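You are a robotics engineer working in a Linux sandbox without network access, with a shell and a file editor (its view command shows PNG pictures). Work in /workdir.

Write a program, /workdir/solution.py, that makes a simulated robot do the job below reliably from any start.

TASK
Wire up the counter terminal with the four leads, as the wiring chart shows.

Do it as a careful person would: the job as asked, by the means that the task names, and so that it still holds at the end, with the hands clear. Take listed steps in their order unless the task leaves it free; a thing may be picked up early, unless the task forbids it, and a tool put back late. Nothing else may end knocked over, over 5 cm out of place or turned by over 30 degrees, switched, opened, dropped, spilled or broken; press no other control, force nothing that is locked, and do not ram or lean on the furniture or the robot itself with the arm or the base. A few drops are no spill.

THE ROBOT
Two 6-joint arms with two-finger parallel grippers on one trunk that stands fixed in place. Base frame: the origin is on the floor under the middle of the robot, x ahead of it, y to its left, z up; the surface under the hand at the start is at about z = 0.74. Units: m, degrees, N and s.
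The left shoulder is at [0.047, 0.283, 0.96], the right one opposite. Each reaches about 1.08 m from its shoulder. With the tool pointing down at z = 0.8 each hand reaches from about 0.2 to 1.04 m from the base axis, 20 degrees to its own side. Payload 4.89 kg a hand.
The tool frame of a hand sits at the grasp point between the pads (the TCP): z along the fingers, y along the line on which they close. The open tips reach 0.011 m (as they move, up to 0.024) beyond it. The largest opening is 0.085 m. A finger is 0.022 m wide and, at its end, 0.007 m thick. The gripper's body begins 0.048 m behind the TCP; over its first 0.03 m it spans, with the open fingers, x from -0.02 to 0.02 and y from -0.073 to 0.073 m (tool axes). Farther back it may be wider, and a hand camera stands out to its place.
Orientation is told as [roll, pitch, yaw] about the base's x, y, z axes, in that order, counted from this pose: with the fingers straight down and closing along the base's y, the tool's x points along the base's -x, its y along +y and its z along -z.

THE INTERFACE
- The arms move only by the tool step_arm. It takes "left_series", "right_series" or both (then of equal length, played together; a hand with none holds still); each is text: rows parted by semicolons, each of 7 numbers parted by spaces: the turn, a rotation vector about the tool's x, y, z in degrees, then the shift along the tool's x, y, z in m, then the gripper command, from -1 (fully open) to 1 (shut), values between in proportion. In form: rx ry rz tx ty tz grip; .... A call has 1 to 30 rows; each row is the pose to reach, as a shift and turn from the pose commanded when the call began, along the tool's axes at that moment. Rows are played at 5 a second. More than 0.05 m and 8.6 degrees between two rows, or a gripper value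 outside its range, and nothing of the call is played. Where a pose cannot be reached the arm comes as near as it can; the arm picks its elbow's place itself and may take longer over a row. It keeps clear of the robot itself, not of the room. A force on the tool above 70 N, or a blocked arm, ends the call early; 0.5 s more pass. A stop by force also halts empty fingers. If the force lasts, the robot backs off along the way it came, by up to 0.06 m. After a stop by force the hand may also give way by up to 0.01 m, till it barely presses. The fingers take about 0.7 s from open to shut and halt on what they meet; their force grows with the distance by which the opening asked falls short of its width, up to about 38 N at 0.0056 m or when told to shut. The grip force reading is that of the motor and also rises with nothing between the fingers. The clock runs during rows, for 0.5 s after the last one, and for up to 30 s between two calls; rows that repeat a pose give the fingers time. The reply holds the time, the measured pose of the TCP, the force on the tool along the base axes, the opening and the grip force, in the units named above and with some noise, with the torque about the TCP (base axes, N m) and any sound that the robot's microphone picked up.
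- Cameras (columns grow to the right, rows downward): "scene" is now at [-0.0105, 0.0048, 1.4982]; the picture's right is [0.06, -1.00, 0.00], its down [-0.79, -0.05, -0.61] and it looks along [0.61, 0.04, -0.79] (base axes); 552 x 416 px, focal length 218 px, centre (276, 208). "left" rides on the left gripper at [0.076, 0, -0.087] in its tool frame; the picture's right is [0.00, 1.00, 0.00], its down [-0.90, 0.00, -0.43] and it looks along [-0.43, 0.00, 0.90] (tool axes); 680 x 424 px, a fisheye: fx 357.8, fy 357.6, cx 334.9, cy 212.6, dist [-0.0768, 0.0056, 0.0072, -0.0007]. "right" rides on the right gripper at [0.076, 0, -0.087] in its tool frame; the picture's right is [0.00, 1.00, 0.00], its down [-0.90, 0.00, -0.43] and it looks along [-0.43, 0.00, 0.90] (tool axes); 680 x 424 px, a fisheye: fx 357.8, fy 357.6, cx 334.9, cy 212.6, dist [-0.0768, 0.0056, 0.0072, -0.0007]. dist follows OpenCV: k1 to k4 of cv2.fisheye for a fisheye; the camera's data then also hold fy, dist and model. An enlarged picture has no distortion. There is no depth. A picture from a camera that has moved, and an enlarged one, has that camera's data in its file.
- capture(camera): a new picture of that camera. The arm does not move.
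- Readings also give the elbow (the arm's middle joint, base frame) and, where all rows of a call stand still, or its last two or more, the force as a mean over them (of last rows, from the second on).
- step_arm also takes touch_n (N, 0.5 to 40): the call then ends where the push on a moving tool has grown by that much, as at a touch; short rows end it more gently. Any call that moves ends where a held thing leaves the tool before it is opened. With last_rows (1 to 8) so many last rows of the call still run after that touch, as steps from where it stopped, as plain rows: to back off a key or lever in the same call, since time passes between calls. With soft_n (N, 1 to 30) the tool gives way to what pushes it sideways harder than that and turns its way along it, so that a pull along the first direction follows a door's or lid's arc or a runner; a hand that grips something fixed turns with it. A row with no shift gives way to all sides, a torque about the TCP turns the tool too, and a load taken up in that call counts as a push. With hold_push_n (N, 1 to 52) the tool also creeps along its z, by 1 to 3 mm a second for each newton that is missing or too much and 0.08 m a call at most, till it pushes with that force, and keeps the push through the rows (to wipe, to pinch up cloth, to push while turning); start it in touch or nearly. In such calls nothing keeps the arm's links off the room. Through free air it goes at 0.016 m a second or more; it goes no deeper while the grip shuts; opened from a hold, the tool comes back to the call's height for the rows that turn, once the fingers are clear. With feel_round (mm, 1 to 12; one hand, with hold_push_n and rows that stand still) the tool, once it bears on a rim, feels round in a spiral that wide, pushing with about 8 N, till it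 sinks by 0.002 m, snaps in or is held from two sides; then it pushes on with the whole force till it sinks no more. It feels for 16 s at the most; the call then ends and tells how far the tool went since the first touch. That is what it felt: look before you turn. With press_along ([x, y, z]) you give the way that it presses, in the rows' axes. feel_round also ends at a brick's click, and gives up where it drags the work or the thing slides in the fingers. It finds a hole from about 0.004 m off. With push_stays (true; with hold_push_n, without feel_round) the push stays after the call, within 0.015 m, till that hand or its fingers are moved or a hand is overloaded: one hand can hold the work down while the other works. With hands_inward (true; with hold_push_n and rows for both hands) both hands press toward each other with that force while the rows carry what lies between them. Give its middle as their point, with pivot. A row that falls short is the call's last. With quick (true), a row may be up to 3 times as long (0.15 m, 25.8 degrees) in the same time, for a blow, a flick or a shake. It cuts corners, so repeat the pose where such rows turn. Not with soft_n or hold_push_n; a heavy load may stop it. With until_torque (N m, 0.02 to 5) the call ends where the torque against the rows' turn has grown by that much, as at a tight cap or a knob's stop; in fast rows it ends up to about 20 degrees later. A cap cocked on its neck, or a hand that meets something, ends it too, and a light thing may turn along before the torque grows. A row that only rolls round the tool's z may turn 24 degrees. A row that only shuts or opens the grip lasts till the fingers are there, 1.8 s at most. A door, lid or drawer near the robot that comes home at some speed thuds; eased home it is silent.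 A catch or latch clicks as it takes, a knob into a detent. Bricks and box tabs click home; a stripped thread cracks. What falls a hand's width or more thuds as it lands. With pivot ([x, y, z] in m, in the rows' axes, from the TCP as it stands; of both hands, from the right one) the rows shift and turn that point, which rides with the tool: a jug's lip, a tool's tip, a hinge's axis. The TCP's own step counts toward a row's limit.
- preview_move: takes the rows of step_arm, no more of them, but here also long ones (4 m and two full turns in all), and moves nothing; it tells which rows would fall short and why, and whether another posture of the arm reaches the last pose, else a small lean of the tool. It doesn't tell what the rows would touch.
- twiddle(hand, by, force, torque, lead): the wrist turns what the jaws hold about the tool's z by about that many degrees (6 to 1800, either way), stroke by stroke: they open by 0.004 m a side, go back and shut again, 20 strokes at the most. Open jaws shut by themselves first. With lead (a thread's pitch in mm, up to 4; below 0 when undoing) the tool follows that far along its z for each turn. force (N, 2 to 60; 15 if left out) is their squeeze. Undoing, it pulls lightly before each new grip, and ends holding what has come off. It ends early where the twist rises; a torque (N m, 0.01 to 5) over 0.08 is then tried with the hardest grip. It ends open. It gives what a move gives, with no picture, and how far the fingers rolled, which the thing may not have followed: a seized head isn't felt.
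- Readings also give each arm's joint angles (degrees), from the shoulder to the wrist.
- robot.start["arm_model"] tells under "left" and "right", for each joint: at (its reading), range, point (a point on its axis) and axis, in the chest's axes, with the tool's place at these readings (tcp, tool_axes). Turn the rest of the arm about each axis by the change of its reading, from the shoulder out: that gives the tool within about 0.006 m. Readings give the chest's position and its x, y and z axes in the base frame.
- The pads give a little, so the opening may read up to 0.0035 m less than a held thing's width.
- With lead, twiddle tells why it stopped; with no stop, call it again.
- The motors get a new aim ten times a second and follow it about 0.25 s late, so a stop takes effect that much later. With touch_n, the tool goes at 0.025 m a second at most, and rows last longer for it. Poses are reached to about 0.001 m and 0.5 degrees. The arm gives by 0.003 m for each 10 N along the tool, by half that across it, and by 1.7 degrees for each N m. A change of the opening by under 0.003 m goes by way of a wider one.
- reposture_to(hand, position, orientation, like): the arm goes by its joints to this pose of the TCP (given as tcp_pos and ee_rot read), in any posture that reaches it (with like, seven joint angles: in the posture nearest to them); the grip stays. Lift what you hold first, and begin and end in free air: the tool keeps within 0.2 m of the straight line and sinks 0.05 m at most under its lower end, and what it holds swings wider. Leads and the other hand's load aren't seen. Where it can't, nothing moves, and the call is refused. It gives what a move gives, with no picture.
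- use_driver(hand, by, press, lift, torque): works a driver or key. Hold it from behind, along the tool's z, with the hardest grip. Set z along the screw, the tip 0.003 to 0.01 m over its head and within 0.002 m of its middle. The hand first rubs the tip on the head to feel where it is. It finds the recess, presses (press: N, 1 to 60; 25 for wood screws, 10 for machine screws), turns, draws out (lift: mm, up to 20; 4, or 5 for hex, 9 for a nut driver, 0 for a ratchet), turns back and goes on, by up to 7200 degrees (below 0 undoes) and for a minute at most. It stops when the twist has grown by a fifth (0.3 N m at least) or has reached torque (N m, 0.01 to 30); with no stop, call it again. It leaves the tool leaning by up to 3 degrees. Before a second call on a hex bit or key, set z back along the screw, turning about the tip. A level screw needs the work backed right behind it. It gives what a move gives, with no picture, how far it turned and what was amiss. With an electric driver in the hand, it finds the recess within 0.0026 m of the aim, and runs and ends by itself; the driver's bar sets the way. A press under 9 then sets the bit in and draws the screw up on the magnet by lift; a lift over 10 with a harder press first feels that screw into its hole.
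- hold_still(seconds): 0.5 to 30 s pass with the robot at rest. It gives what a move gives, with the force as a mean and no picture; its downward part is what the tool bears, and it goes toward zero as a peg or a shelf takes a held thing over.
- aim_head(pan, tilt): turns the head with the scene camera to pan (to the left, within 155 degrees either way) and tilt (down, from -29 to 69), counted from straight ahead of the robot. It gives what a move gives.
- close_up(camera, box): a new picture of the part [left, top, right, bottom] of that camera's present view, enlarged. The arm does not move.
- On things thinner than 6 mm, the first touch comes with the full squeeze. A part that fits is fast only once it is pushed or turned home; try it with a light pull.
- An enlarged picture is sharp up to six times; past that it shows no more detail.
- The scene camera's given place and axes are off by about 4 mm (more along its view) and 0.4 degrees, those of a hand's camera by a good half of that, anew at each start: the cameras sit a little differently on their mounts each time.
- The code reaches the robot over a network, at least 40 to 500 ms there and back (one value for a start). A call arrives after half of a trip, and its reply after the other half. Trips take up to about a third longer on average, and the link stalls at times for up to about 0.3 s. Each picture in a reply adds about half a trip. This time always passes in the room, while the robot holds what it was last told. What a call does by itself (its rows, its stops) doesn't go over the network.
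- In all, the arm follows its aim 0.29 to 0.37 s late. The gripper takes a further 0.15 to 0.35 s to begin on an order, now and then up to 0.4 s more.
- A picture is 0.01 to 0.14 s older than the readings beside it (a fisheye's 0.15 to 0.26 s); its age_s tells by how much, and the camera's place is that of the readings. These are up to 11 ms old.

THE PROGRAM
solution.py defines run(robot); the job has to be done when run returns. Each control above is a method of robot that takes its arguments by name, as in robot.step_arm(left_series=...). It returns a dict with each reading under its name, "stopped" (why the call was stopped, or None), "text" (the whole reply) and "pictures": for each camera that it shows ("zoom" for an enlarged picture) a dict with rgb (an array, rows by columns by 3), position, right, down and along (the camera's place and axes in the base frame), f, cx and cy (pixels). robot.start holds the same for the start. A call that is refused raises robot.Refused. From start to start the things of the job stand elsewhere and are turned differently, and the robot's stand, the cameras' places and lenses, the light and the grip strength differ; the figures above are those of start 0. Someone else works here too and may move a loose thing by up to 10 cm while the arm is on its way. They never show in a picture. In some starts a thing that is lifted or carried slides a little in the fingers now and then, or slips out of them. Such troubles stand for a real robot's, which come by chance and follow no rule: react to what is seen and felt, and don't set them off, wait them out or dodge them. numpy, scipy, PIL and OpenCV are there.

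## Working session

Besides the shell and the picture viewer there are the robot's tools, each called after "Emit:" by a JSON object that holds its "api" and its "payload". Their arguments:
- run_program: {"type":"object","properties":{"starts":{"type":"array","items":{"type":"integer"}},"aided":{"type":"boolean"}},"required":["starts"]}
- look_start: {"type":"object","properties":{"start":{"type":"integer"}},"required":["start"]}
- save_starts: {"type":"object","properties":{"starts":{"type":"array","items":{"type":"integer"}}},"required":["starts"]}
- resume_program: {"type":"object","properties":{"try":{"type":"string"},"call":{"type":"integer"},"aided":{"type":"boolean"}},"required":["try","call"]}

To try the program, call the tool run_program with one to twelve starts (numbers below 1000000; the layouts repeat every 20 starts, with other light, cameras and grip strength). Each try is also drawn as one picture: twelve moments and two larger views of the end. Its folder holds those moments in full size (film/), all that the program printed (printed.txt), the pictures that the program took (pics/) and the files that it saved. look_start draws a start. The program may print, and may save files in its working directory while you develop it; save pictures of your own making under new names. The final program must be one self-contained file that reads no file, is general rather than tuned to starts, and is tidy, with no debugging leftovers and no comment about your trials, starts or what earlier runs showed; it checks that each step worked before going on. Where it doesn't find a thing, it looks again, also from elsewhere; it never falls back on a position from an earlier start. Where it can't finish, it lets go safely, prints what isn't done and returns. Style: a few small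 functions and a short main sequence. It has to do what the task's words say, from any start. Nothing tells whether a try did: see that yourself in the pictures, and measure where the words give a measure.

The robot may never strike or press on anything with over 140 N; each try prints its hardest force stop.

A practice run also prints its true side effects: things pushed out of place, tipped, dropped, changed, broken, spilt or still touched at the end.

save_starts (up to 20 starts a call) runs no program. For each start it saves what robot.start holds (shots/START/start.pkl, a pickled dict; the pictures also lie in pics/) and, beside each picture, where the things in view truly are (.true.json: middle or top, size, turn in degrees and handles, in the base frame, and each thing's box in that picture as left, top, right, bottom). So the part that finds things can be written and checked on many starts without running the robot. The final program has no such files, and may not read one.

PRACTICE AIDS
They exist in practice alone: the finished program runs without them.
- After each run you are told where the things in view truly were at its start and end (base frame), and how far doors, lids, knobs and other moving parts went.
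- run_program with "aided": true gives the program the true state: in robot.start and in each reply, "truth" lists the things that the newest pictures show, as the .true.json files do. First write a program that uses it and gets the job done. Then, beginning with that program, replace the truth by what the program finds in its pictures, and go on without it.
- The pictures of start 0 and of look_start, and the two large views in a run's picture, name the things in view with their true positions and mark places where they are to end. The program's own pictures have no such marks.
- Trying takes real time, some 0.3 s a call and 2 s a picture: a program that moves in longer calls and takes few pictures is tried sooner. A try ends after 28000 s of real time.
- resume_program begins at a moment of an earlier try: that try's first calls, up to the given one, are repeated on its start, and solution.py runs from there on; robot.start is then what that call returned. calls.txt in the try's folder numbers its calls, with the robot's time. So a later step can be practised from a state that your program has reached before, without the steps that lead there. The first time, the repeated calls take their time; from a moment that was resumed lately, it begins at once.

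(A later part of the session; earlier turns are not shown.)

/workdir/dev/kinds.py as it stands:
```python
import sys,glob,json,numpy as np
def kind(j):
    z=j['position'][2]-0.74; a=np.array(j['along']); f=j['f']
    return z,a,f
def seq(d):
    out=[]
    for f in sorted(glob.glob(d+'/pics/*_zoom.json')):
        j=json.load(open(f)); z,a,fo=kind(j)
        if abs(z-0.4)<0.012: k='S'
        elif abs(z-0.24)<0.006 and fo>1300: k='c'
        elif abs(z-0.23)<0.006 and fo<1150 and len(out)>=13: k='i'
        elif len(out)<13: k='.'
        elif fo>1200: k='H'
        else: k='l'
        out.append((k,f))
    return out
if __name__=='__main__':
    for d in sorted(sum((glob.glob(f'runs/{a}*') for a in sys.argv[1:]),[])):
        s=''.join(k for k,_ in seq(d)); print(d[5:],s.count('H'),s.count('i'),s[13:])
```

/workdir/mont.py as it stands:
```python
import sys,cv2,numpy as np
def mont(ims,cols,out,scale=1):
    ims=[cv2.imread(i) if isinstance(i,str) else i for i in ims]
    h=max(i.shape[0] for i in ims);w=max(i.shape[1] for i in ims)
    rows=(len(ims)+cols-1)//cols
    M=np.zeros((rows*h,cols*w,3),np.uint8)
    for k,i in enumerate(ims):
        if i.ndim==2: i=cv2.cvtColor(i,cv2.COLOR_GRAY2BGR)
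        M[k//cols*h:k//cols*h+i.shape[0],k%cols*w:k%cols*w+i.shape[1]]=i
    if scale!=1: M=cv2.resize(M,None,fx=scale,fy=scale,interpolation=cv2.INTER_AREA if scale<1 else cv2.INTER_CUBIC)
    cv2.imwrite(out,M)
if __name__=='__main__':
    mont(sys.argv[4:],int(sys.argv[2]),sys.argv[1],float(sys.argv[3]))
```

Emit:
{"api": "run_program", "payload": {"starts": [600,601,602,603,604,605,606,607,608,609]}}

```text
start 600: the program ran to its end; ended at 850 s after 414 calls; force stops 0; side effects: none; picture: runs/026_start600/film.png
truly, at the start (base frame, m): black power lead middle [0.386, 0.222, 0.742]; black power plug middle [0.431, 0.086, 0.746], turned -152.0 degrees; black power plug middle [0.473, 0.108, 0.746], turned -152.0 degrees; blue network lead middle [0.705, 0.253, 0.742]; blue network plug middle [0.668, 0.136, 0.747], turned 154.0 degrees; blue network plug middle [0.711, 0.115, 0.747], turned 154.0 degrees; red video lead middle [0.697, -0.334, 0.742]; red video plug middle [0.665, -0.206, 0.746], turned 7.0 degrees; red video plug middle [0.712, -0.201, 0.746], turned 7.0 degrees; white printer lead middle [0.453, -0.168, 0.742]; white printer plug middle [0.445, -0.021, 0.746], turned -6.0 degrees; white printer plug middle [0.493, -0.026, 0.746], turned -6.0 degrees
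truly, at the end (base frame, m): black power lead middle [0.586, 0.208, 0.761]; black power plug middle [0.713, 0.088, 0.781], turned -90.0 degrees; black power plug middle [0.713, 0.327, 0.781], turned -90.0 degrees; blue network lead middle [0.595, 0.124, 0.76]; blue network plug middle [0.715, 0.044, 0.78], turned -90.0 degrees; blue network plug middle [0.715, 0.235, 0.78], turned -90.0 degrees; red video lead middle [0.593, -0.098, 0.762]; red video plug middle [0.713, 0.0, 0.781], turned -89.0 degrees; red video plug middle [0.713, -0.2, 0.781], turned -90.0 degrees; white printer lead middle [0.582, -0.212, 0.761]; white printer plug middle [0.713, -0.088, 0.781], turned -90.0 degrees; white printer plug middle [0.713, -0.335, 0.781], turned -91.0 degrees

start 601: the program ran to its end; ended at 663 s after 337 calls; force stops 0; side effects: none; picture: runs/026_start601/film.png
truly, at the start (base frame, m): black power lead middle [0.49, 0.168, 0.742]; black power plug middle [0.456, 0.029, 0.746], turned 176.0 degrees; black power plug middle [0.504, 0.026, 0.746], turned 176.0 degrees; blue network lead middle [0.69, 0.264, 0.742]; blue network plug middle [0.635, 0.141, 0.747], turned 166.0 degrees; blue network plug middle [0.681, 0.13, 0.747], turned 166.0 degrees; red video lead middle [0.656, -0.187, 0.742]; red video plug middle [0.612, -0.062, 0.746], turned 9.0 degrees; red video plug middle [0.66, -0.054, 0.746], turned 9.0 degrees; white printer lead middle [0.565, -0.245, 0.742]; white printer plug middle [0.49, -0.117, 0.746], turned 21.0 degrees; white printer plug middle [0.535, -0.1, 0.746], turned 21.0 degrees
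truly, at the end (base frame, m): black power lead middle [0.637, 0.208, 0.76]; black power plug middle [0.764, 0.088, 0.78], turned -90.0 degrees; black power plug middle [0.763, 0.327, 0.781], turned -90.0 degrees; blue network lead middle [0.642, 0.139, 0.759]; blue network plug middle [0.765, 0.044, 0.78], turned -90.0 degrees; blue network plug middle [0.765, 0.235, 0.78], turned -90.0 degrees; red video lead middle [0.643, -0.1, 0.761]; red video plug middle [0.763, 0.0, 0.78], turned -90.0 degrees; red video plug middle [0.763, -0.2, 0.781], turned -91.0 degrees; white printer lead middle [0.632, -0.212, 0.76]; white printer plug middle [0.763, -0.088, 0.781], turned -90.0 degrees; white printer plug middle [0.763, -0.335, 0.78], turned -90.0 degrees

start 602: the program ran to its end; ended at 809 s after 377 calls; force stops 0; side effects: none; picture: runs/026_start602/film.png
truly, at the start (base frame, m): black power lead middle [0.572, 0.185, 0.743]; black power plug middle [0.523, 0.051, 0.746], turned 170.0 degrees; black power plug middle [0.57, 0.042, 0.746], turned 175.0 degrees; blue network lead middle [0.598, 0.276, 0.743]; blue network plug middle [0.66, 0.156, 0.747], turned -143.0 degrees; blue network plug middle [0.697, 0.186, 0.747], turned -143.0 degrees; red video lead middle [0.544, -0.183, 0.742]; red video plug middle [0.558, -0.051, 0.746], turned -17.0 degrees; red video plug middle [0.604, -0.065, 0.746], turned -17.0 degrees; white printer lead middle [0.462, -0.177, 0.742]; white printer plug middle [0.424, -0.034, 0.746], turned 6.0 degrees; white printer plug middle [0.472, -0.03, 0.746], turned 6.0 degrees
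truly, at the end (base frame, m): black power lead middle [0.604, 0.205, 0.776]; black power plug middle [0.713, 0.088, 0.781], turned -90.0 degrees; black power plug middle [0.713, 0.327, 0.781], turned -90.0 degrees; blue network lead middle [0.594, 0.157, 0.762]; blue network plug middle [0.715, 0.044, 0.78], turned -90.0 degrees; blue network plug middle [0.715, 0.235, 0.78], turned -90.0 degrees; red video lead middle [0.593, -0.1, 0.761]; red video plug middle [0.713, 0.0, 0.781], turned -89.0 degrees; red video plug middle [0.713, -0.2, 0.781], turned -91.0 degrees; white printer lead middle [0.582, -0.212, 0.76]; white printer plug middle [0.713, -0.088, 0.781], turned -90.0 degrees; white printer plug middle [0.713, -0.335, 0.781], turned -90.0 degrees

start 603: the program ran to its end; ended at 763 s after 381 calls; force stops 0; side effects: none; picture: runs/026_start603/film.png
truly, at the start (base frame, m): black power lead middle [0.67, 0.188, 0.742]; black power plug middle [0.684, 0.051, 0.746], turned -173.0 degrees; black power plug middle [0.731, 0.056, 0.746], turned -173.0 degrees; blue network lead middle [0.773, 0.329, 0.742]; blue network plug middle [0.713, 0.211, 0.747], turned 159.0 degrees; blue network plug middle [0.758, 0.194, 0.747], turned 159.0 degrees; red video lead middle [0.742, -0.23, 0.742]; red video plug middle [0.712, -0.101, 0.746], turned 3.0 degrees; red video plug middle [0.76, -0.099, 0.746], turned 3.0 degrees; white printer lead middle [0.566, -0.237, 0.742]; white printer plug middle [0.6, -0.093, 0.746], turned -23.0 degrees; white printer plug middle [0.644, -0.112, 0.746], turned -23.0 degrees; wiring chart middle [1.045, 0.107, 0.873], turned -89.0 degrees
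truly, at the end (base frame, m): black power lead middle [0.687, 0.202, 0.761]; black power plug middle [0.813, 0.088, 0.781], turned -90.0 degrees; black power plug middle [0.814, 0.327, 0.78], turned -90.0 degrees; blue network lead middle [0.692, 0.136, 0.76]; blue network plug middle [0.815, 0.044, 0.781], turned -90.0 degrees; blue network plug middle [0.815, 0.235, 0.781], turned -90.0 degrees; red video lead middle [0.693, -0.1, 0.762]; red video plug middle [0.813, 0.0, 0.781], turned -90.0 degrees; red video plug middle [0.813, -0.2, 0.781], turned -90.0 degrees; white printer lead middle [0.682, -0.212, 0.761]; white printer plug middle [0.813, -0.088, 0.781], turned -90.0 degrees; white printer plug middle [0.813, -0.335, 0.781], turned -91.0 degrees

start 604: the program ran to its end; ended at 682 s after 349 calls; force stops 0; side effects: none; picture: runs/026_start604/film.png
truly, at the start (base frame, m): black power lead middle [0.488, 0.139, 0.742]; black power plug middle [0.552, 0.011, 0.746], turned -144.0 degrees; black power plug middle [0.59, 0.04, 0.746], turned -144.0 degrees; blue network lead middle [0.591, 0.292, 0.742]; blue network plug middle [0.635, 0.165, 0.747], turned -151.0 degrees; blue network plug middle [0.677, 0.188, 0.747], turned -151.0 degrees; red video lead middle [0.671, -0.205, 0.742]; red video plug middle [0.592, -0.1, 0.746], turned 30.0 degrees; red video plug middle [0.634, -0.076, 0.746], turned 30.0 degrees; white printer lead middle [0.427, -0.219, 0.742]; white printer plug middle [0.481, -0.082, 0.746], turned -31.0 degrees; white printer plug middle [0.522, -0.106, 0.746], turned -31.0 degrees; wiring chart middle [0.94, 0.088, 0.873], turned -86.0 degrees
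truly, at the end (base frame, m): black power lead middle [0.586, 0.208, 0.761]; black power plug middle [0.713, 0.088, 0.781], turned -90.0 degrees; black power plug middle [0.713, 0.327, 0.781], turned -90.0 degrees; blue network lead middle [0.592, 0.14, 0.76]; blue network plug middle [0.715, 0.044, 0.78], turned -90.0 degrees; blue network plug middle [0.715, 0.235, 0.78], turned -90.0 degrees; red video lead middle [0.593, -0.097, 0.762]; red video plug middle [0.713, 0.0, 0.781], turned -89.0 degrees; red video plug middle [0.713, -0.2, 0.781], turned -91.0 degrees; white printer lead middle [0.582, -0.211, 0.761]; white printer plug middle [0.713, -0.088, 0.782], turned -90.0 degrees; white printer plug middle [0.713, -0.335, 0.781], turned -91.0 degrees

start 605: the program ran to its end; ended at 734 s after 321 calls; force stops 0; side effects: none; picture: runs/026_start605/film.png
truly, at the start (base frame, m): black power lead middle [0.464, 0.188, 0.742]; black power plug middle [0.503, 0.05, 0.746], turned -154.0 degrees; black power plug middle [0.547, 0.071, 0.746], turned -154.0 degrees; blue network lead middle [0.647, 0.192, 0.742]; blue network plug middle [0.651, 0.058, 0.747], turned -168.0 degrees; blue network plug middle [0.698, 0.068, 0.747], turned -168.0 degrees; red video lead middle [0.624, -0.185, 0.742]; red video plug middle [0.579, -0.057, 0.746], turned -3.0 degrees; red video plug middle [0.627, -0.059, 0.746], turned -3.0 degrees; white printer lead middle [0.48, -0.291, 0.742]; white printer plug middle [0.542, -0.157, 0.746], turned -34.0 degrees; white printer plug middle [0.582, -0.184, 0.746], turned -34.0 degrees
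truly, at the end (base frame, m): black power lead middle [0.636, 0.208, 0.761]; black power plug middle [0.763, 0.088, 0.781], turned -90.0 degrees; black power plug middle [0.763, 0.327, 0.781], turned -90.0 degrees; blue network lead middle [0.642, 0.14, 0.76]; blue network plug middle [0.765, 0.044, 0.781], turned -90.0 degrees; blue network plug middle [0.765, 0.235, 0.78], turned -90.0 degrees; red video lead middle [0.644, -0.11, 0.762]; red video plug middle [0.763, 0.0, 0.781], turned -89.0 degrees; red video plug middle [0.763, -0.2, 0.781], turned -91.0 degrees; white printer lead middle [0.632, -0.211, 0.761]; white printer plug middle [0.763, -0.088, 0.781], turned -90.0 degrees; white printer plug middle [0.763, -0.335, 0.781], turned -91.0 degrees

start 606: the program ran to its end; ended at 847 s after 388 calls; force stops 0; side effects: none; picture: runs/026_start606/film.png
truly, at the start (base frame, m): black power lead middle [0.613, 0.178, 0.742]; black power plug middle [0.544, 0.053, 0.746], turned 161.0 degrees; black power plug middle [0.589, 0.037, 0.746], turned 161.0 degrees; blue network lead middle [0.701, 0.334, 0.742]; blue network plug middle [0.673, 0.203, 0.747], turned 178.0 degrees; blue network plug middle [0.721, 0.201, 0.747], turned 178.0 degrees; red video lead middle [0.678, -0.294, 0.742]; red video plug middle [0.638, -0.168, 0.746], turned 7.0 degrees; red video plug middle [0.686, -0.162, 0.746], turned 7.0 degrees; white printer lead middle [0.615, -0.155, 0.742]; white printer plug middle [0.67, -0.054, 0.746], turned 6.0 degrees; white printer plug middle [0.718, -0.049, 0.746], turned 6.0 degrees
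truly, at the end (base frame, m): black power lead middle [0.636, 0.208, 0.76]; black power plug middle [0.763, 0.088, 0.781], turned -90.0 degrees; black power plug middle [0.763, 0.327, 0.781], turned -90.0 degrees; blue network lead middle [0.658, 0.139, 0.761]; blue network plug middle [0.765, 0.235, 0.781], turned -89.0 degrees; blue network plug middle [0.765, 0.044, 0.781], turned -90.0 degrees; red video lead middle [0.643, -0.1, 0.761]; red video plug middle [0.763, 0.0, 0.781], turned -90.0 degrees; red video plug middle [0.763, -0.2, 0.781], turned -91.0 degrees; white printer lead middle [0.643, -0.185, 0.761]; white printer plug middle [0.763, -0.088, 0.781], turned -89.0 degrees; white printer plug middle [0.763, -0.335, 0.781], turned -90.0 degrees

start 607: the program ran to its end; ended at 658 s after 314 calls; force stops 0; side effects: none; picture: runs/026_start607/film.png
truly, at the start (base frame, m): black power lead middle [0.438, 0.132, 0.742]; black power plug middle [0.489, -0.001, 0.746], turned -149.0 degrees; black power plug middle [0.531, 0.024, 0.746], turned -149.0 degrees; blue network lead middle [0.573, 0.207, 0.742]; blue network plug middle [0.591, 0.074, 0.747], turned -162.0 degrees; blue network plug middle [0.637, 0.089, 0.747], turned -162.0 degrees; red video lead middle [0.535, -0.281, 0.742]; red video plug middle [0.556, -0.15, 0.746], turned -19.0 degrees; red video plug middle [0.601, -0.166, 0.746], turned -19.0 degrees; white printer lead middle [0.412, -0.285, 0.742]; white printer plug middle [0.432, -0.139, 0.746], turned -17.0 degrees; white printer plug middle [0.478, -0.153, 0.746], turned -17.0 degrees; wiring chart middle [0.937, -0.029, 0.873], turned -87.0 degrees
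truly, at the end (base frame, m): black power lead middle [0.586, 0.109, 0.761]; black power plug middle [0.714, -0.012, 0.781], turned -90.0 degrees; black power plug middle [0.713, 0.227, 0.781], turned -90.0 degrees; blue network lead middle [0.592, 0.04, 0.76]; blue network plug middle [0.715, -0.056, 0.781], turned -90.0 degrees; blue network plug middle [0.715, 0.135, 0.78], turned -90.0 degrees; red video lead middle [0.593, -0.199, 0.761]; red video plug middle [0.713, -0.1, 0.781], turned -90.0 degrees; red video plug middle [0.713, -0.299, 0.781], turned -91.0 degrees; white printer lead middle [0.582, -0.312, 0.76]; white printer plug middle [0.713, -0.188, 0.781], turned -90.0 degrees; white printer plug middle [0.713, -0.435, 0.781], turned -90.0 degrees

start 608: the program ran to its end; ended at 925 s after 367 calls; force stops 0; side effects: none; picture: runs/026_start608/film.png
truly, at the start (base frame, m): black power lead middle [0.492, 0.219, 0.742]; black power plug middle [0.502, 0.077, 0.746], turned -166.0 degrees; black power plug middle [0.548, 0.088, 0.746], turned -166.0 degrees; blue network lead middle [0.591, 0.237, 0.742]; blue network plug middle [0.637, 0.111, 0.747], turned -150.0 degrees; blue network plug middle [0.679, 0.135, 0.747], turned -150.0 degrees; red video lead middle [0.606, -0.13, 0.742]; red video plug middle [0.549, -0.011, 0.746], turned 15.0 degrees; red video plug middle [0.595, 0.002, 0.746], turned 15.0 degrees; white printer lead middle [0.495, -0.289, 0.742]; white printer plug middle [0.473, -0.143, 0.746], turned -1.0 degrees; white printer plug middle [0.521, -0.144, 0.746], turned -1.0 degrees
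truly, at the end (base frame, m): black power lead middle [0.587, 0.259, 0.761]; black power plug middle [0.713, 0.138, 0.781], turned -90.0 degrees; black power plug middle [0.713, 0.378, 0.781], turned -92.0 degrees; blue network lead middle [0.592, 0.19, 0.76]; blue network plug middle [0.715, 0.094, 0.781], turned -90.0 degrees; blue network plug middle [0.715, 0.285, 0.78], turned -90.0 degrees; red video lead middle [0.593, -0.05, 0.762]; red video plug middle [0.713, 0.05, 0.781], turned -89.0 degrees; red video plug middle [0.713, -0.15, 0.781], turned -91.0 degrees; white printer lead middle [0.582, -0.162, 0.76]; white printer plug middle [0.713, -0.038, 0.781], turned -90.0 degrees; white printer plug middle [0.713, -0.285, 0.781], turned -90.0 degrees; camera head middle [0.445, -0.785, 0.764], turned -90.0 degrees
Trying again: the fingers did not close on the black cable alone.

start 609: the program ran to its end; ended at 806 s after 398 calls; force stops 0; side effects: none; picture: runs/026_start609/film.png
truly, at the start (base frame, m): black power lead middle [0.552, 0.222, 0.742]; black power plug middle [0.461, 0.112, 0.746], turned 150.0 degrees; black power plug middle [0.502, 0.088, 0.746], turned 150.0 degrees; blue network lead middle [0.693, 0.341, 0.742]; blue network plug middle [0.643, 0.221, 0.747], turned 158.0 degrees; blue network plug middle [0.688, 0.203, 0.747], turned 158.0 degrees; red video lead middle [0.699, -0.204, 0.742]; red video plug middle [0.657, -0.081, 0.746], turned 14.0 degrees; red video plug middle [0.704, -0.069, 0.746], turned 14.0 degrees; white printer lead middle [0.508, -0.173, 0.742]; white printer plug middle [0.458, -0.034, 0.746], turned 11.0 degrees; white printer plug middle [0.505, -0.025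, 0.746], turned 11.0 degrees
truly, at the end (base frame, m): black power lead middle [0.586, 0.208, 0.761]; black power plug middle [0.713, 0.088, 0.781], turned -90.0 degrees; black power plug middle [0.713, 0.327, 0.781], turned -90.0 degrees; blue network lead middle [0.593, 0.132, 0.76]; blue network plug middle [0.715, 0.044, 0.781], turned -90.0 degrees; blue network plug middle [0.715, 0.235, 0.78], turned -90.0 degrees; red video lead middle [0.593, -0.095, 0.762]; red video plug middle [0.713, 0.0, 0.781], turned -90.0 degrees; red video plug middle [0.713, -0.2, 0.781], turned -91.0 degrees; white printer lead middle [0.582, -0.211, 0.761]; white printer plug middle [0.713, -0.088, 0.781], turned -90.0 degrees; white printer plug middle [0.713, -0.335, 0.781], turned -91.0 degrees
```

Emit:
{"api": "run_program", "payload": {"starts": [610,611,612,613,614,615,616,617,618,619]}}

```text
start 610: the program ran to its end; ended at 731 s after 375 calls; force stops 0; side effects: none; picture: runs/027_start610/film.png
truly, at the start (base frame, m): black power lead middle [0.546, 0.076, 0.742]; black power plug middle [0.548, -0.067, 0.746], turned -169.0 degrees; black power plug middle [0.595, -0.058, 0.746], turned -169.0 degrees; blue network lead middle [0.804, 0.137, 0.742]; blue network plug middle [0.772, 0.015, 0.747], turned 162.0 degrees; blue network plug middle [0.817, 0.0, 0.747], turned 162.0 degrees; red video lead middle [0.644, -0.329, 0.745]; red video plug middle [0.696, -0.206, 0.746], turned -35.0 degrees; red video plug middle [0.735, -0.234, 0.746], turned -34.0 degrees; white printer lead middle [0.609, -0.32, 0.742]; white printer plug middle [0.534, -0.193, 0.746], turned 17.0 degrees; white printer plug middle [0.579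, -0.174, 0.746], turned 21.0 degrees
truly, at the end (base frame, m): black power lead middle [0.686, 0.108, 0.761]; black power plug middle [0.813, -0.012, 0.781], turned -90.0 degrees; black power plug middle [0.813, 0.227, 0.781], turned -90.0 degrees; blue network lead middle [0.694, 0.027, 0.759]; blue network plug middle [0.815, -0.056, 0.78], turned -90.0 degrees; blue network plug middle [0.815, 0.135, 0.78], turned -90.0 degrees; red video lead middle [0.693, -0.199, 0.762]; red video plug middle [0.813, -0.1, 0.781], turned -89.0 degrees; red video plug middle [0.813, -0.3, 0.781], turned -91.0 degrees; white printer lead middle [0.682, -0.312, 0.76]; white printer plug middle [0.813, -0.188, 0.781], turned -90.0 degrees; white printer plug middle [0.813, -0.435, 0.781], turned -90.0 degrees

start 611: the program ran to its end; ended at 770 s after 365 calls; force stops 0; side effects: none; picture: runs/027_start611/film.png
truly, at the start (base frame, m): black power lead middle [0.69, 0.156, 0.743]; black power plug middle [0.651, 0.024, 0.746], turned 162.0 degrees; black power plug middle [0.697, 0.01, 0.746], turned 162.0 degrees; blue network lead middle [0.712, 0.233, 0.742]; blue network plug middle [0.674, 0.104, 0.747], turned 174.0 degrees; blue network plug middle [0.722, 0.099, 0.747], turned 174.0 degrees; red video lead middle [0.713, -0.302, 0.742]; red video plug middle [0.753, -0.175, 0.746], turned -28.0 degrees; red video plug middle [0.795, -0.198, 0.746], turned -28.0 degrees; white printer lead middle [0.583, -0.273, 0.742]; white printer plug middle [0.56, -0.127, 0.746], turned 0.0 degrees; white printer plug middle [0.608, -0.127, 0.746], turned 0.0 degrees
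truly, at the end (base frame, m): black power lead middle [0.687, 0.196, 0.761]; black power plug middle [0.813, 0.088, 0.781], turned -90.0 degrees; black power plug middle [0.813, 0.327, 0.781], turned -89.0 degrees; blue network lead middle [0.692, 0.139, 0.76]; blue network plug middle [0.815, 0.044, 0.781], turned -91.0 degrees; blue network plug middle [0.815, 0.235, 0.78], turned -90.0 degrees; red video lead middle [0.693, -0.101, 0.761]; red video plug middle [0.813, 0.0, 0.781], turned -90.0 degrees; red video plug middle [0.813, -0.2, 0.781], turned -90.0 degrees; white printer lead middle [0.682, -0.212, 0.76]; white printer plug middle [0.813, -0.088, 0.781], turned -90.0 degrees; white printer plug middle [0.813, -0.335, 0.781], turned -90.0 degrees

start 612: the program ran to its end; ended at 685 s after 352 calls; force stops 0; side effects: none; picture: runs/027_start612/film.png
truly, at the start (base frame, m): black power lead middle [0.54, 0.327, 0.743]; black power plug middle [0.499, 0.184, 0.746], turned 170.0 degrees; black power plug middle [0.538, 0.192, 0.746], turned 169.0 degrees; blue network lead middle [0.607, 0.264, 0.742]; blue network plug middle [0.622, 0.132, 0.747], turned -167.0 degrees; blue network plug middle [0.669, 0.144, 0.747], turned -162.0 degrees; red video lead middle [0.589, -0.083, 0.742]; red video plug middle [0.562, 0.047, 0.746], turned 1.0 degrees; red video plug middle [0.61, 0.048, 0.746], turned 1.0 degrees; white printer lead middle [0.502, -0.148, 0.742]; white printer plug middle [0.476, -0.003, 0.746], turned 1.0 degrees; white printer plug middle [0.524, -0.002, 0.746], turned 1.0 degrees
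truly, at the end (base frame, m): black power lead middle [0.586, 0.308, 0.761]; black power plug middle [0.713, 0.188, 0.781], turned -90.0 degrees; black power plug middle [0.713, 0.427, 0.781], turned -90.0 degrees; blue network lead middle [0.592, 0.239, 0.76]; blue network plug middle [0.715, 0.144, 0.781], turned -90.0 degrees; blue network plug middle [0.715, 0.335, 0.78], turned -90.0 degrees; red video lead middle [0.593, 0.001, 0.761]; red video plug middle [0.713, 0.1, 0.781], turned -89.0 degrees; red video plug middle [0.713, -0.1, 0.781], turned -91.0 degrees; white printer lead middle [0.582, -0.112, 0.76]; white printer plug middle [0.713, 0.012, 0.781], turned -90.0 degrees; white printer plug middle [0.713, -0.235, 0.781], turned -91.0 degrees; camera head middle [0.445, -0.735, 0.764], turned -90.0 degrees; parcel guide middle [0.585, -0.735, 0.749], turned -90.0 degrees

start 613: the program ran to its end; ended at 759 s after 359 calls; force stops 0; side effects: none; picture: runs/027_start613/film.png
truly, at the start (base frame, m): black power lead middle [0.564, 0.221, 0.742]; black power plug middle [0.493, 0.098, 0.746], turned 160.0 degrees; black power plug middle [0.538, 0.081, 0.746], turned 160.0 degrees; blue network lead middle [0.655, 0.382, 0.742]; blue network plug middle [0.701, 0.255, 0.747], turned -150.0 degrees; blue network plug middle [0.742, 0.279, 0.747], turned -150.0 degrees; red video lead middle [0.642, -0.126, 0.742]; red video plug middle [0.614, 0.004, 0.746], turned 2.0 degrees; red video plug middle [0.662, 0.006, 0.746], turned 2.0 degrees; white printer lead middle [0.568, -0.268, 0.742]; white printer plug middle [0.53, -0.126, 0.746], turned 6.0 degrees; white printer plug middle [0.577, -0.121, 0.746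], turned 6.0 degrees
truly, at the end (base frame, m): black power lead middle [0.636, 0.258, 0.761]; black power plug middle [0.763, 0.138, 0.781], turned -90.0 degrees; black power plug middle [0.763, 0.377, 0.781], turned -90.0 degrees; blue network lead middle [0.642, 0.19, 0.76]; blue network plug middle [0.765, 0.094, 0.781], turned -90.0 degrees; blue network plug middle [0.765, 0.285, 0.78], turned -90.0 degrees; red video lead middle [0.642, -0.051, 0.761]; red video plug middle [0.763, 0.049, 0.781], turned -88.0 degrees; red video plug middle [0.763, -0.149, 0.781], turned -91.0 degrees; white printer lead middle [0.632, -0.162, 0.761]; white printer plug middle [0.763, -0.038, 0.781], turned -90.0 degrees; white printer plug middle [0.763, -0.285, 0.781], turned -90.0 degrees; camera head middle [0.495, -0.785, 0.764], turned -90.0 degrees

start 614: the program ran to its end; ended at 785 s after 388 calls; force stops 0; side effects: none; picture: runs/027_start614/film.png
truly, at the start (base frame, m): black power lead middle [0.425, 0.225, 0.742]; black power plug middle [0.475, 0.091, 0.746], turned -150.0 degrees; black power plug middle [0.516, 0.115, 0.746], turned -150.0 degrees; blue network lead middle [0.688, 0.215, 0.742]; blue network plug middle [0.622, 0.107, 0.747], turned 146.0 degrees; blue network plug middle [0.662, 0.08, 0.747], turned 146.0 degrees; red video lead middle [0.603, -0.143, 0.743]; red video plug middle [0.651, -0.019, 0.746], turned -31.0 degrees; red video plug middle [0.692, -0.044, 0.746], turned -31.0 degrees; white printer lead middle [0.534, -0.204, 0.743]; white printer plug middle [0.443, -0.087, 0.746], turned 28.0 degrees; white printer plug middle [0.486, -0.064, 0.746], turned 28.0 degrees; wiring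 chart middle [0.942, 0.088, 0.873], turned -89.0 degrees
truly, at the end (base frame, m): black power lead middle [0.586, 0.208, 0.761]; black power plug middle [0.713, 0.088, 0.781], turned -90.0 degrees; black power plug middle [0.713, 0.327, 0.781], turned -90.0 degrees; blue network lead middle [0.593, 0.129, 0.76]; blue network plug middle [0.715, 0.044, 0.781], turned -90.0 degrees; blue network plug middle [0.715, 0.235, 0.78], turned -90.0 degrees; red video lead middle [0.594, -0.103, 0.76]; red video plug middle [0.713, 0.0, 0.781], turned -89.0 degrees; red video plug middle [0.713, -0.2, 0.78], turned -90.0 degrees; white printer lead middle [0.636, -0.213, 0.765]; white printer plug middle [0.713, -0.088, 0.781], turned -90.0 degrees; white printer plug middle [0.713, -0.335, 0.781], turned -91.0 degrees

start 615: the program ran to its end; ended at 722 s after 343 calls; force stops 0; side effects: none; picture: runs/027_start615/film.png
truly, at the start (base frame, m): black power lead middle [0.587, 0.261, 0.742]; black power plug middle [0.601, 0.119, 0.746], turned -165.0 degrees; black power plug middle [0.648, 0.132, 0.746], turned -165.0 degrees; blue network lead middle [0.741, 0.391, 0.742]; blue network plug middle [0.676, 0.273, 0.747], turned 162.0 degrees; blue network plug middle [0.722, 0.258, 0.747], turned 162.0 degrees; red video lead middle [0.722, -0.191, 0.742]; red video plug middle [0.761, -0.064, 0.746], turned -28.0 degrees; red video plug middle [0.803, -0.086, 0.746], turned -28.0 degrees; white printer lead middle [0.729, -0.054, 0.743]; white printer plug middle [0.711, 0.077, 0.746], turned 21.0 degrees; white printer plug middle [0.756, 0.095, 0.746], turned 21.0 degrees
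truly, at the end (base frame, m): black power lead middle [0.686, 0.308, 0.761]; black power plug middle [0.814, 0.188, 0.781], turned -90.0 degrees; black power plug middle [0.813, 0.427, 0.781], turned -90.0 degrees; blue network lead middle [0.692, 0.24, 0.76]; blue network plug middle [0.815, 0.144, 0.781], turned -90.0 degrees; blue network plug middle [0.815, 0.335, 0.78], turned -90.0 degrees; red video lead middle [0.709, -0.002, 0.764]; red video plug middle [0.813, -0.099, 0.781], turned -92.0 degrees; red video plug middle [0.813, 0.1, 0.781], turned -90.0 degrees; white printer lead middle [0.686, -0.091, 0.759]; white printer plug middle [0.813, 0.011, 0.781], turned -87.0 degrees; white printer plug middle [0.813, -0.234, 0.781], turned -91.0 degrees; camera head middle [0.545, -0.735, 0.764], turned -90.0 degrees

start 616: the program ran to its end; ended at 697 s after 343 calls; force stops 0; side effects: none; picture: runs/027_start616/film.png
truly, at the start (base frame, m): black power lead middle [0.469, 0.171, 0.742]; black power plug middle [0.5, 0.031, 0.746], turned -158.0 degrees; black power plug middle [0.545, 0.049, 0.746], turned -158.0 degrees; blue network lead middle [0.594, 0.256, 0.742]; blue network plug middle [0.543, 0.132, 0.747], turned 168.0 degrees; blue network plug middle [0.59, 0.122, 0.747], turned 168.0 degrees; red video lead middle [0.656, -0.249, 0.746]; red video plug middle [0.638, -0.119, 0.746], turned -3.0 degrees; red video plug middle [0.686, -0.122, 0.746], turned -3.0 degrees; white printer lead middle [0.671, -0.413, 0.742]; white printer plug middle [0.62, -0.274, 0.746], turned 11.0 degrees; white printer plug middle [0.668, -0.265, 0.746], turned 11.0 degrees; wiring chart middle [0.938, 0.072, 0.873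], turned -87.0 degrees
truly, at the end (base frame, m): black power lead middle [0.586, 0.208, 0.761]; black power plug middle [0.714, 0.088, 0.781], turned -90.0 degrees; black power plug middle [0.713, 0.327, 0.781], turned -90.0 degrees; blue network lead middle [0.592, 0.14, 0.759]; blue network plug middle [0.715, 0.044, 0.78], turned -90.0 degrees; blue network plug middle [0.715, 0.235, 0.78], turned -90.0 degrees; red video lead middle [0.592, -0.101, 0.762]; red video plug middle [0.713, 0.0, 0.781], turned -90.0 degrees; red video plug middle [0.713, -0.2, 0.781], turned -91.0 degrees; white printer lead middle [0.582, -0.209, 0.758]; white printer plug middle [0.713, -0.088, 0.781], turned -89.0 degrees; white printer plug middle [0.714, -0.335, 0.78], turned -90.0 degrees

start 617: the program ran to its end; ended at 731 s after 351 calls; force stops 0; side effects: none; picture: runs/027_start617/film.png
truly, at the start (base frame, m): black power lead middle [0.533, 0.236, 0.744]; black power plug middle [0.43, 0.134, 0.746], turned 144.0 degrees; black power plug middle [0.471, 0.111, 0.746], turned 142.0 degrees; blue network lead middle [0.593, 0.275, 0.745]; blue network plug middle [0.641, 0.151, 0.747], turned -146.0 degrees; blue network plug middle [0.683, 0.173, 0.747], turned -149.0 degrees; red video lead middle [0.624, -0.134, 0.744]; red video plug middle [0.619, 0.002, 0.746], turned -17.0 degrees; red video plug middle [0.665, -0.012, 0.746], turned -17.0 degrees; white printer lead middle [0.589, -0.228, 0.742]; white printer plug middle [0.55, -0.086, 0.746], turned 6.0 degrees; white printer plug middle [0.597, -0.081, 0.746], turned 6.0 degrees
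truly, at the end (base frame, m): black power lead middle [0.632, 0.205, 0.782]; black power plug middle [0.714, 0.088, 0.781], turned 7.0 degrees; black power plug middle [0.714, 0.326, 0.78], turned -88.0 degrees; blue network lead middle [0.628, 0.178, 0.771]; blue network plug middle [0.715, 0.044, 0.78], turned -91.0 degrees; blue network plug middle [0.715, 0.235, 0.78], turned -90.0 degrees; red video lead middle [0.594, -0.108, 0.761]; red video plug middle [0.713, 0.0, 0.781], turned -90.0 degrees; red video plug middle [0.713, -0.2, 0.781], turned -91.0 degrees; white printer lead middle [0.582, -0.212, 0.759]; white printer plug middle [0.713, -0.088, 0.78], turned -90.0 degrees; white printer plug middle [0.713, -0.335, 0.781], turned -91.0 degrees

start 618: the program ran to its end; ended at 741 s after 365 calls; force stops 0; side effects: none; picture: runs/027_start618/film.png
truly, at the start (base frame, m): black power lead middle [0.507, 0.292, 0.742]; black power plug middle [0.501, 0.149, 0.746], turned -173.0 degrees; black power plug middle [0.548, 0.155, 0.746], turned -173.0 degrees; blue network lead middle [0.675, 0.143, 0.742]; blue network plug middle [0.633, 0.015, 0.747], turned 172.0 degrees; blue network plug middle [0.68, 0.008, 0.747], turned 172.0 degrees; red video lead middle [0.547, -0.199, 0.742]; red video plug middle [0.522, -0.069, 0.746], turned 0.0 degrees; red video plug middle [0.57, -0.068, 0.746], turned 0.0 degrees; white printer lead middle [0.43, -0.161, 0.742]; white printer plug middle [0.432, -0.014, 0.746], turned -10.0 degrees; white printer plug middle [0.48, -0.022, 0.746], turned -10.0 degrees
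truly, at the end (base frame, m): black power lead middle [0.587, 0.208, 0.76]; black power plug middle [0.714, 0.088, 0.78], turned -90.0 degrees; black power plug middle [0.714, 0.327, 0.78], turned -90.0 degrees; blue network lead middle [0.592, 0.139, 0.76]; blue network plug middle [0.715, 0.044, 0.781], turned -91.0 degrees; blue network plug middle [0.715, 0.235, 0.78], turned -90.0 degrees; red video lead middle [0.593, -0.1, 0.761]; red video plug middle [0.713, 0.0, 0.781], turned -90.0 degrees; red video plug middle [0.713, -0.2, 0.781], turned -91.0 degrees; white printer lead middle [0.582, -0.212, 0.76]; white printer plug middle [0.713, -0.088, 0.781], turned -90.0 degrees; white printer plug middle [0.713, -0.335, 0.781], turned -91.0 degrees

start 619: the program ran to its end; ended at 688 s after 351 calls; force stops 0; side effects: none; picture: runs/027_start619/film.png
truly, at the start (base frame, m): black power lead middle [0.461, 0.354, 0.742]; black power plug middle [0.49, 0.214, 0.746], turned -159.0 degrees; black power plug middle [0.534, 0.231, 0.746], turned -159.0 degrees; blue network lead middle [0.604, 0.205, 0.742]; blue network plug middle [0.527, 0.095, 0.747], turned 155.0 degrees; blue network plug middle [0.57, 0.075, 0.747], turned 155.0 degrees; red video lead middle [0.692, -0.177, 0.742]; red video plug middle [0.634, -0.068, 0.746], turned 34.0 degrees; red video plug middle [0.674, -0.042, 0.746], turned 34.0 degrees; white printer lead middle [0.534, -0.224, 0.742]; white printer plug middle [0.494, -0.082, 0.746], turned 7.0 degrees; white printer plug middle [0.541, -0.076, 0.746], turned 7.0 degrees; wiring chart middle [0.934, 0.07, 0.873], turned -89.0 degrees
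truly, at the end (base frame, m): black power lead middle [0.587, 0.206, 0.761]; black power plug middle [0.713, 0.088, 0.781], turned -89.0 degrees; black power plug middle [0.714, 0.327, 0.78], turned -90.0 degrees; blue network lead middle [0.592, 0.14, 0.76]; blue network plug middle [0.715, 0.044, 0.781], turned -90.0 degrees; blue network plug middle [0.715, 0.235, 0.78], turned -90.0 degrees; red video lead middle [0.595, -0.088, 0.761]; red video plug middle [0.713, 0.0, 0.781], turned -90.0 degrees; red video plug middle [0.713, -0.2, 0.781], turned -90.0 degrees; white printer lead middle [0.582, -0.212, 0.76]; white printer plug middle [0.713, -0.088, 0.78], turned -90.0 degrees; white printer plug middle [0.713, -0.335, 0.781], turned -90.0 degrees
```

```bash
cd /workdir && python3 dev/kinds.py 026; python3 dev/kinds.py 027; cat runs/026_*/printed.txt runs/027_*/printed.txt | head -30
```

```text
026_start600 8 9 SSSSSSSSSSSSilHcSilHcSiSilHcSilHcSilHcSilHcSilHcSilHccccccccc
026_start601 10 9 SSSSSSilHHSilHcSilHcSilHcSilHcSilHcSilHcSilHcSilHccccccccc
026_start602 8 8 SSSSSSSSSSilHcSilHcSilHcSilHcSilHcSilHcSilHcSilHccccccccc
026_start603 8 8 SSSSSSSSSSilHcSilHcSilHcSilHcSilHcSilHcSilHcSilHccccccccc
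026_start604 8 8 SSSSSSSSSilHcSilHcSilHcSilHcSilHcSilHcSilHcSilHccccccccc
026_start605 8 8 SSSSSSSilHcSilHcSilHcSilHcSilHcSilHcSilHcSilHccccccccc
026_start606 8 9 SSSSSSSSSSiSilHcSilHcSilHcSilHcSilHcSilHcSilHcSilHccccccccc
026_start607 8 8 SSSSSSSilHcSilHcSilHcSilHcSilHcSilHcSilHcSilHccccccccc
026_start608 9 8 SSSSSSSSSSilHcSilHcSilHcSilHcSilHcSilHcSilHcSilHcccccccHc
026_start609 8 8 SSSSSSSSSSSilHcSilHcSilHcSilHcSilHcSilHcSilHcSilHccccccccc
027_start610 8 8 SSSSSSSSSSilHcSilHcSilHcSilHcSilHcSilHcSilHcSilHccccccccc
027_start611 8 8 SSSSSSSSSSilHcSilHcSilHcSilHcSilHcSilHcSilHcSilHccccccccc
027_start612 8 8 SSSSSSSSSilHcSilHcSilHcSilHcSilHcSilHcSilHcSilHccccccccc
027_start613 8 8 SSSSSSSSSilHcSilHcSilHcSilHcSilHcSilHcSilHcSilHccccccccc
027_start614 8 8 SSSSSSSSSSSilHcSilHcSilHcSilHcSilHcSilHcSilHcSilHccccccccc
027_start615 8 7 SSSSSSSilHcSilHcSilHcSilHcSllHcSilHcSilHcSilHccccccccc
027_start616 8 9 SSSSSSSilHcSilHcSilHcSilHcSiSilHcSilHcSilHcSilHccccccccc
027_start617 8 8 SSSSSSSSSilHcSilHcSilHcSilHcSilHcSilHcSilHcSilHccccccccc
027_start618 9 8 SSSSSSSSSilHcSilHcSilHcSilHcSilHcSilHcSilHcSilHcccccHccc
027_start619 8 8 SSSSSSSSSilHcSilHcSilHcSilHcSilHcSilHcSilHcSilHccccccccc
Trying again: the fingers did not close on the black cable alone.
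```

```bash
cd /workdir && ls runs/027_start617/pics | grep -c png; ls runs/027_start617/pics | grep png | tail -10; ls runs/027_start615/pics | grep png | tail -9; ls runs/026_start601/pics | grep png | sed -n 14,34p; cat dev/pk.py; grep -c -i "thud" runs/026_*/calls.txt runs/027_*/calls.txt; head -5 runs/027_start617/calls.txt | cut -c1-200
```

```text
72
369_zoom.png
379_zoom.png
382_zoom.png
385_zoom.png
387_zoom.png
389_zoom.png
392_zoom.png
394_zoom.png
396_zoom.png
398_zoom.png
369_zoom.png
373_zoom.png
375_zoom.png
377_zoom.png
379_zoom.png
384_zoom.png
386_zoom.png
388_zoom.png
390_zoom.png
032_zoom.png
034_zoom.png
037_zoom.png
041_zoom.png
060_zoom.png
064_zoom.png
082_zoom.png
099_zoom.png
103_zoom.png
105_zoom.png
111_zoom.png
121_zoom.png
123_zoom.png
131_zoom.png
134_zoom.png
139_zoom.png
148_zoom.png
159_zoom.png
161_zoom.png
163_zoom.png
167_zoom.png
import sys; sys.path.insert(0,'.')
import cv2
from mont import mont
d='runs/'+sys.argv[3]; size=int(sys.argv[2]); ims=[]
for a in sys.argv[4:]:
    if '_' in a: d='runs/'+a; continue
    im=cv2.imread(f'{d}/pics/{int(a):03d}_zoom.png'); k=size/max(im.shape[:2]); im=cv2.resize(im,None,fx=k,fy=k,interpolation=cv2.INTER_AREA)
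    cv2.putText(im,a,(5,20),0,0.6,(255,0,255),2); ims.append(im)
mont(ims,int(sys.argv[1]),'v/a.png')
runs/026_start600/calls.txt:0
runs/026_start601/calls.txt:0
runs/026_start602/calls.txt:0
runs/026_start603/calls.txt:0
runs/026_start604/calls.txt:0
runs/026_start605/calls.txt:0
runs/026_start606/calls.txt:0
runs/026_start607/calls.txt:0
runs/026_start608/calls.txt:0
runs/026_start609/calls.txt:0
runs/027_start610/calls.txt:0
runs/027_start611/calls.txt:0
runs/027_start612/calls.txt:0
runs/027_start613/calls.txt:0
runs/027_start614/calls.txt:0
runs/027_start615/calls.txt:0
runs/027_start616/calls.txt:0
runs/027_start617/calls.txt:0
runs/027_start618/calls.txt:0
runs/027_start619/calls.txt:0
1 3.2 s step_arm
2 6.5 s step_arm
3 10.9 s step_arm
4 10.9 s close_up
5 17.6 s step_arm
```

View /workdir/runs/027_start617/film.png

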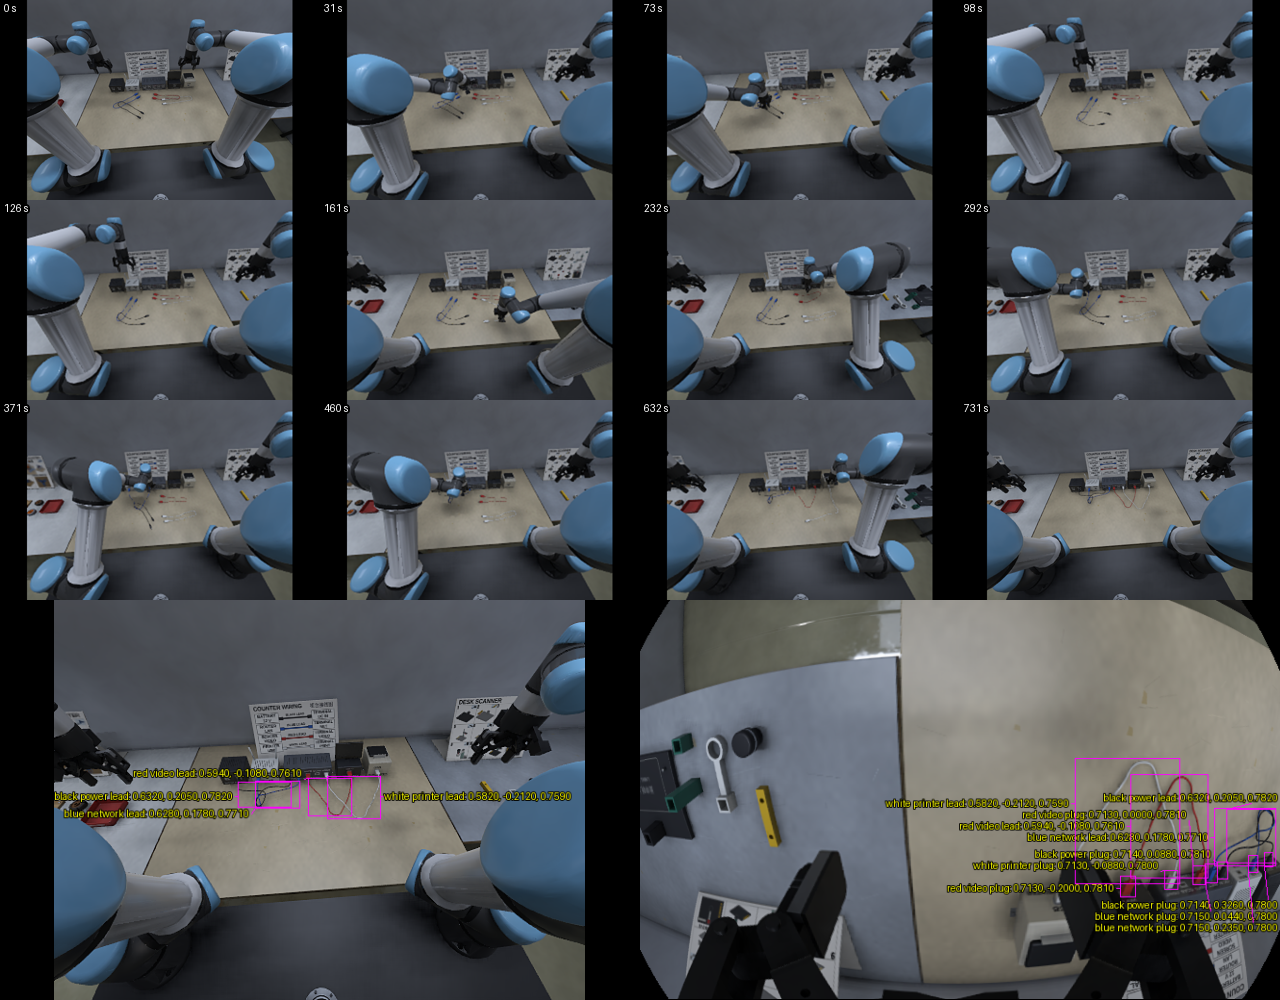

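```bash
cd /workdir && python3 dev/pk.py 6 260 027_start617 382 385 387 389 392 394 396 398 027_start615 384 386 388 390 026_start601 103 105 111 121 123 131 134 139 148 159 161 163
```

```text
(no output)
```

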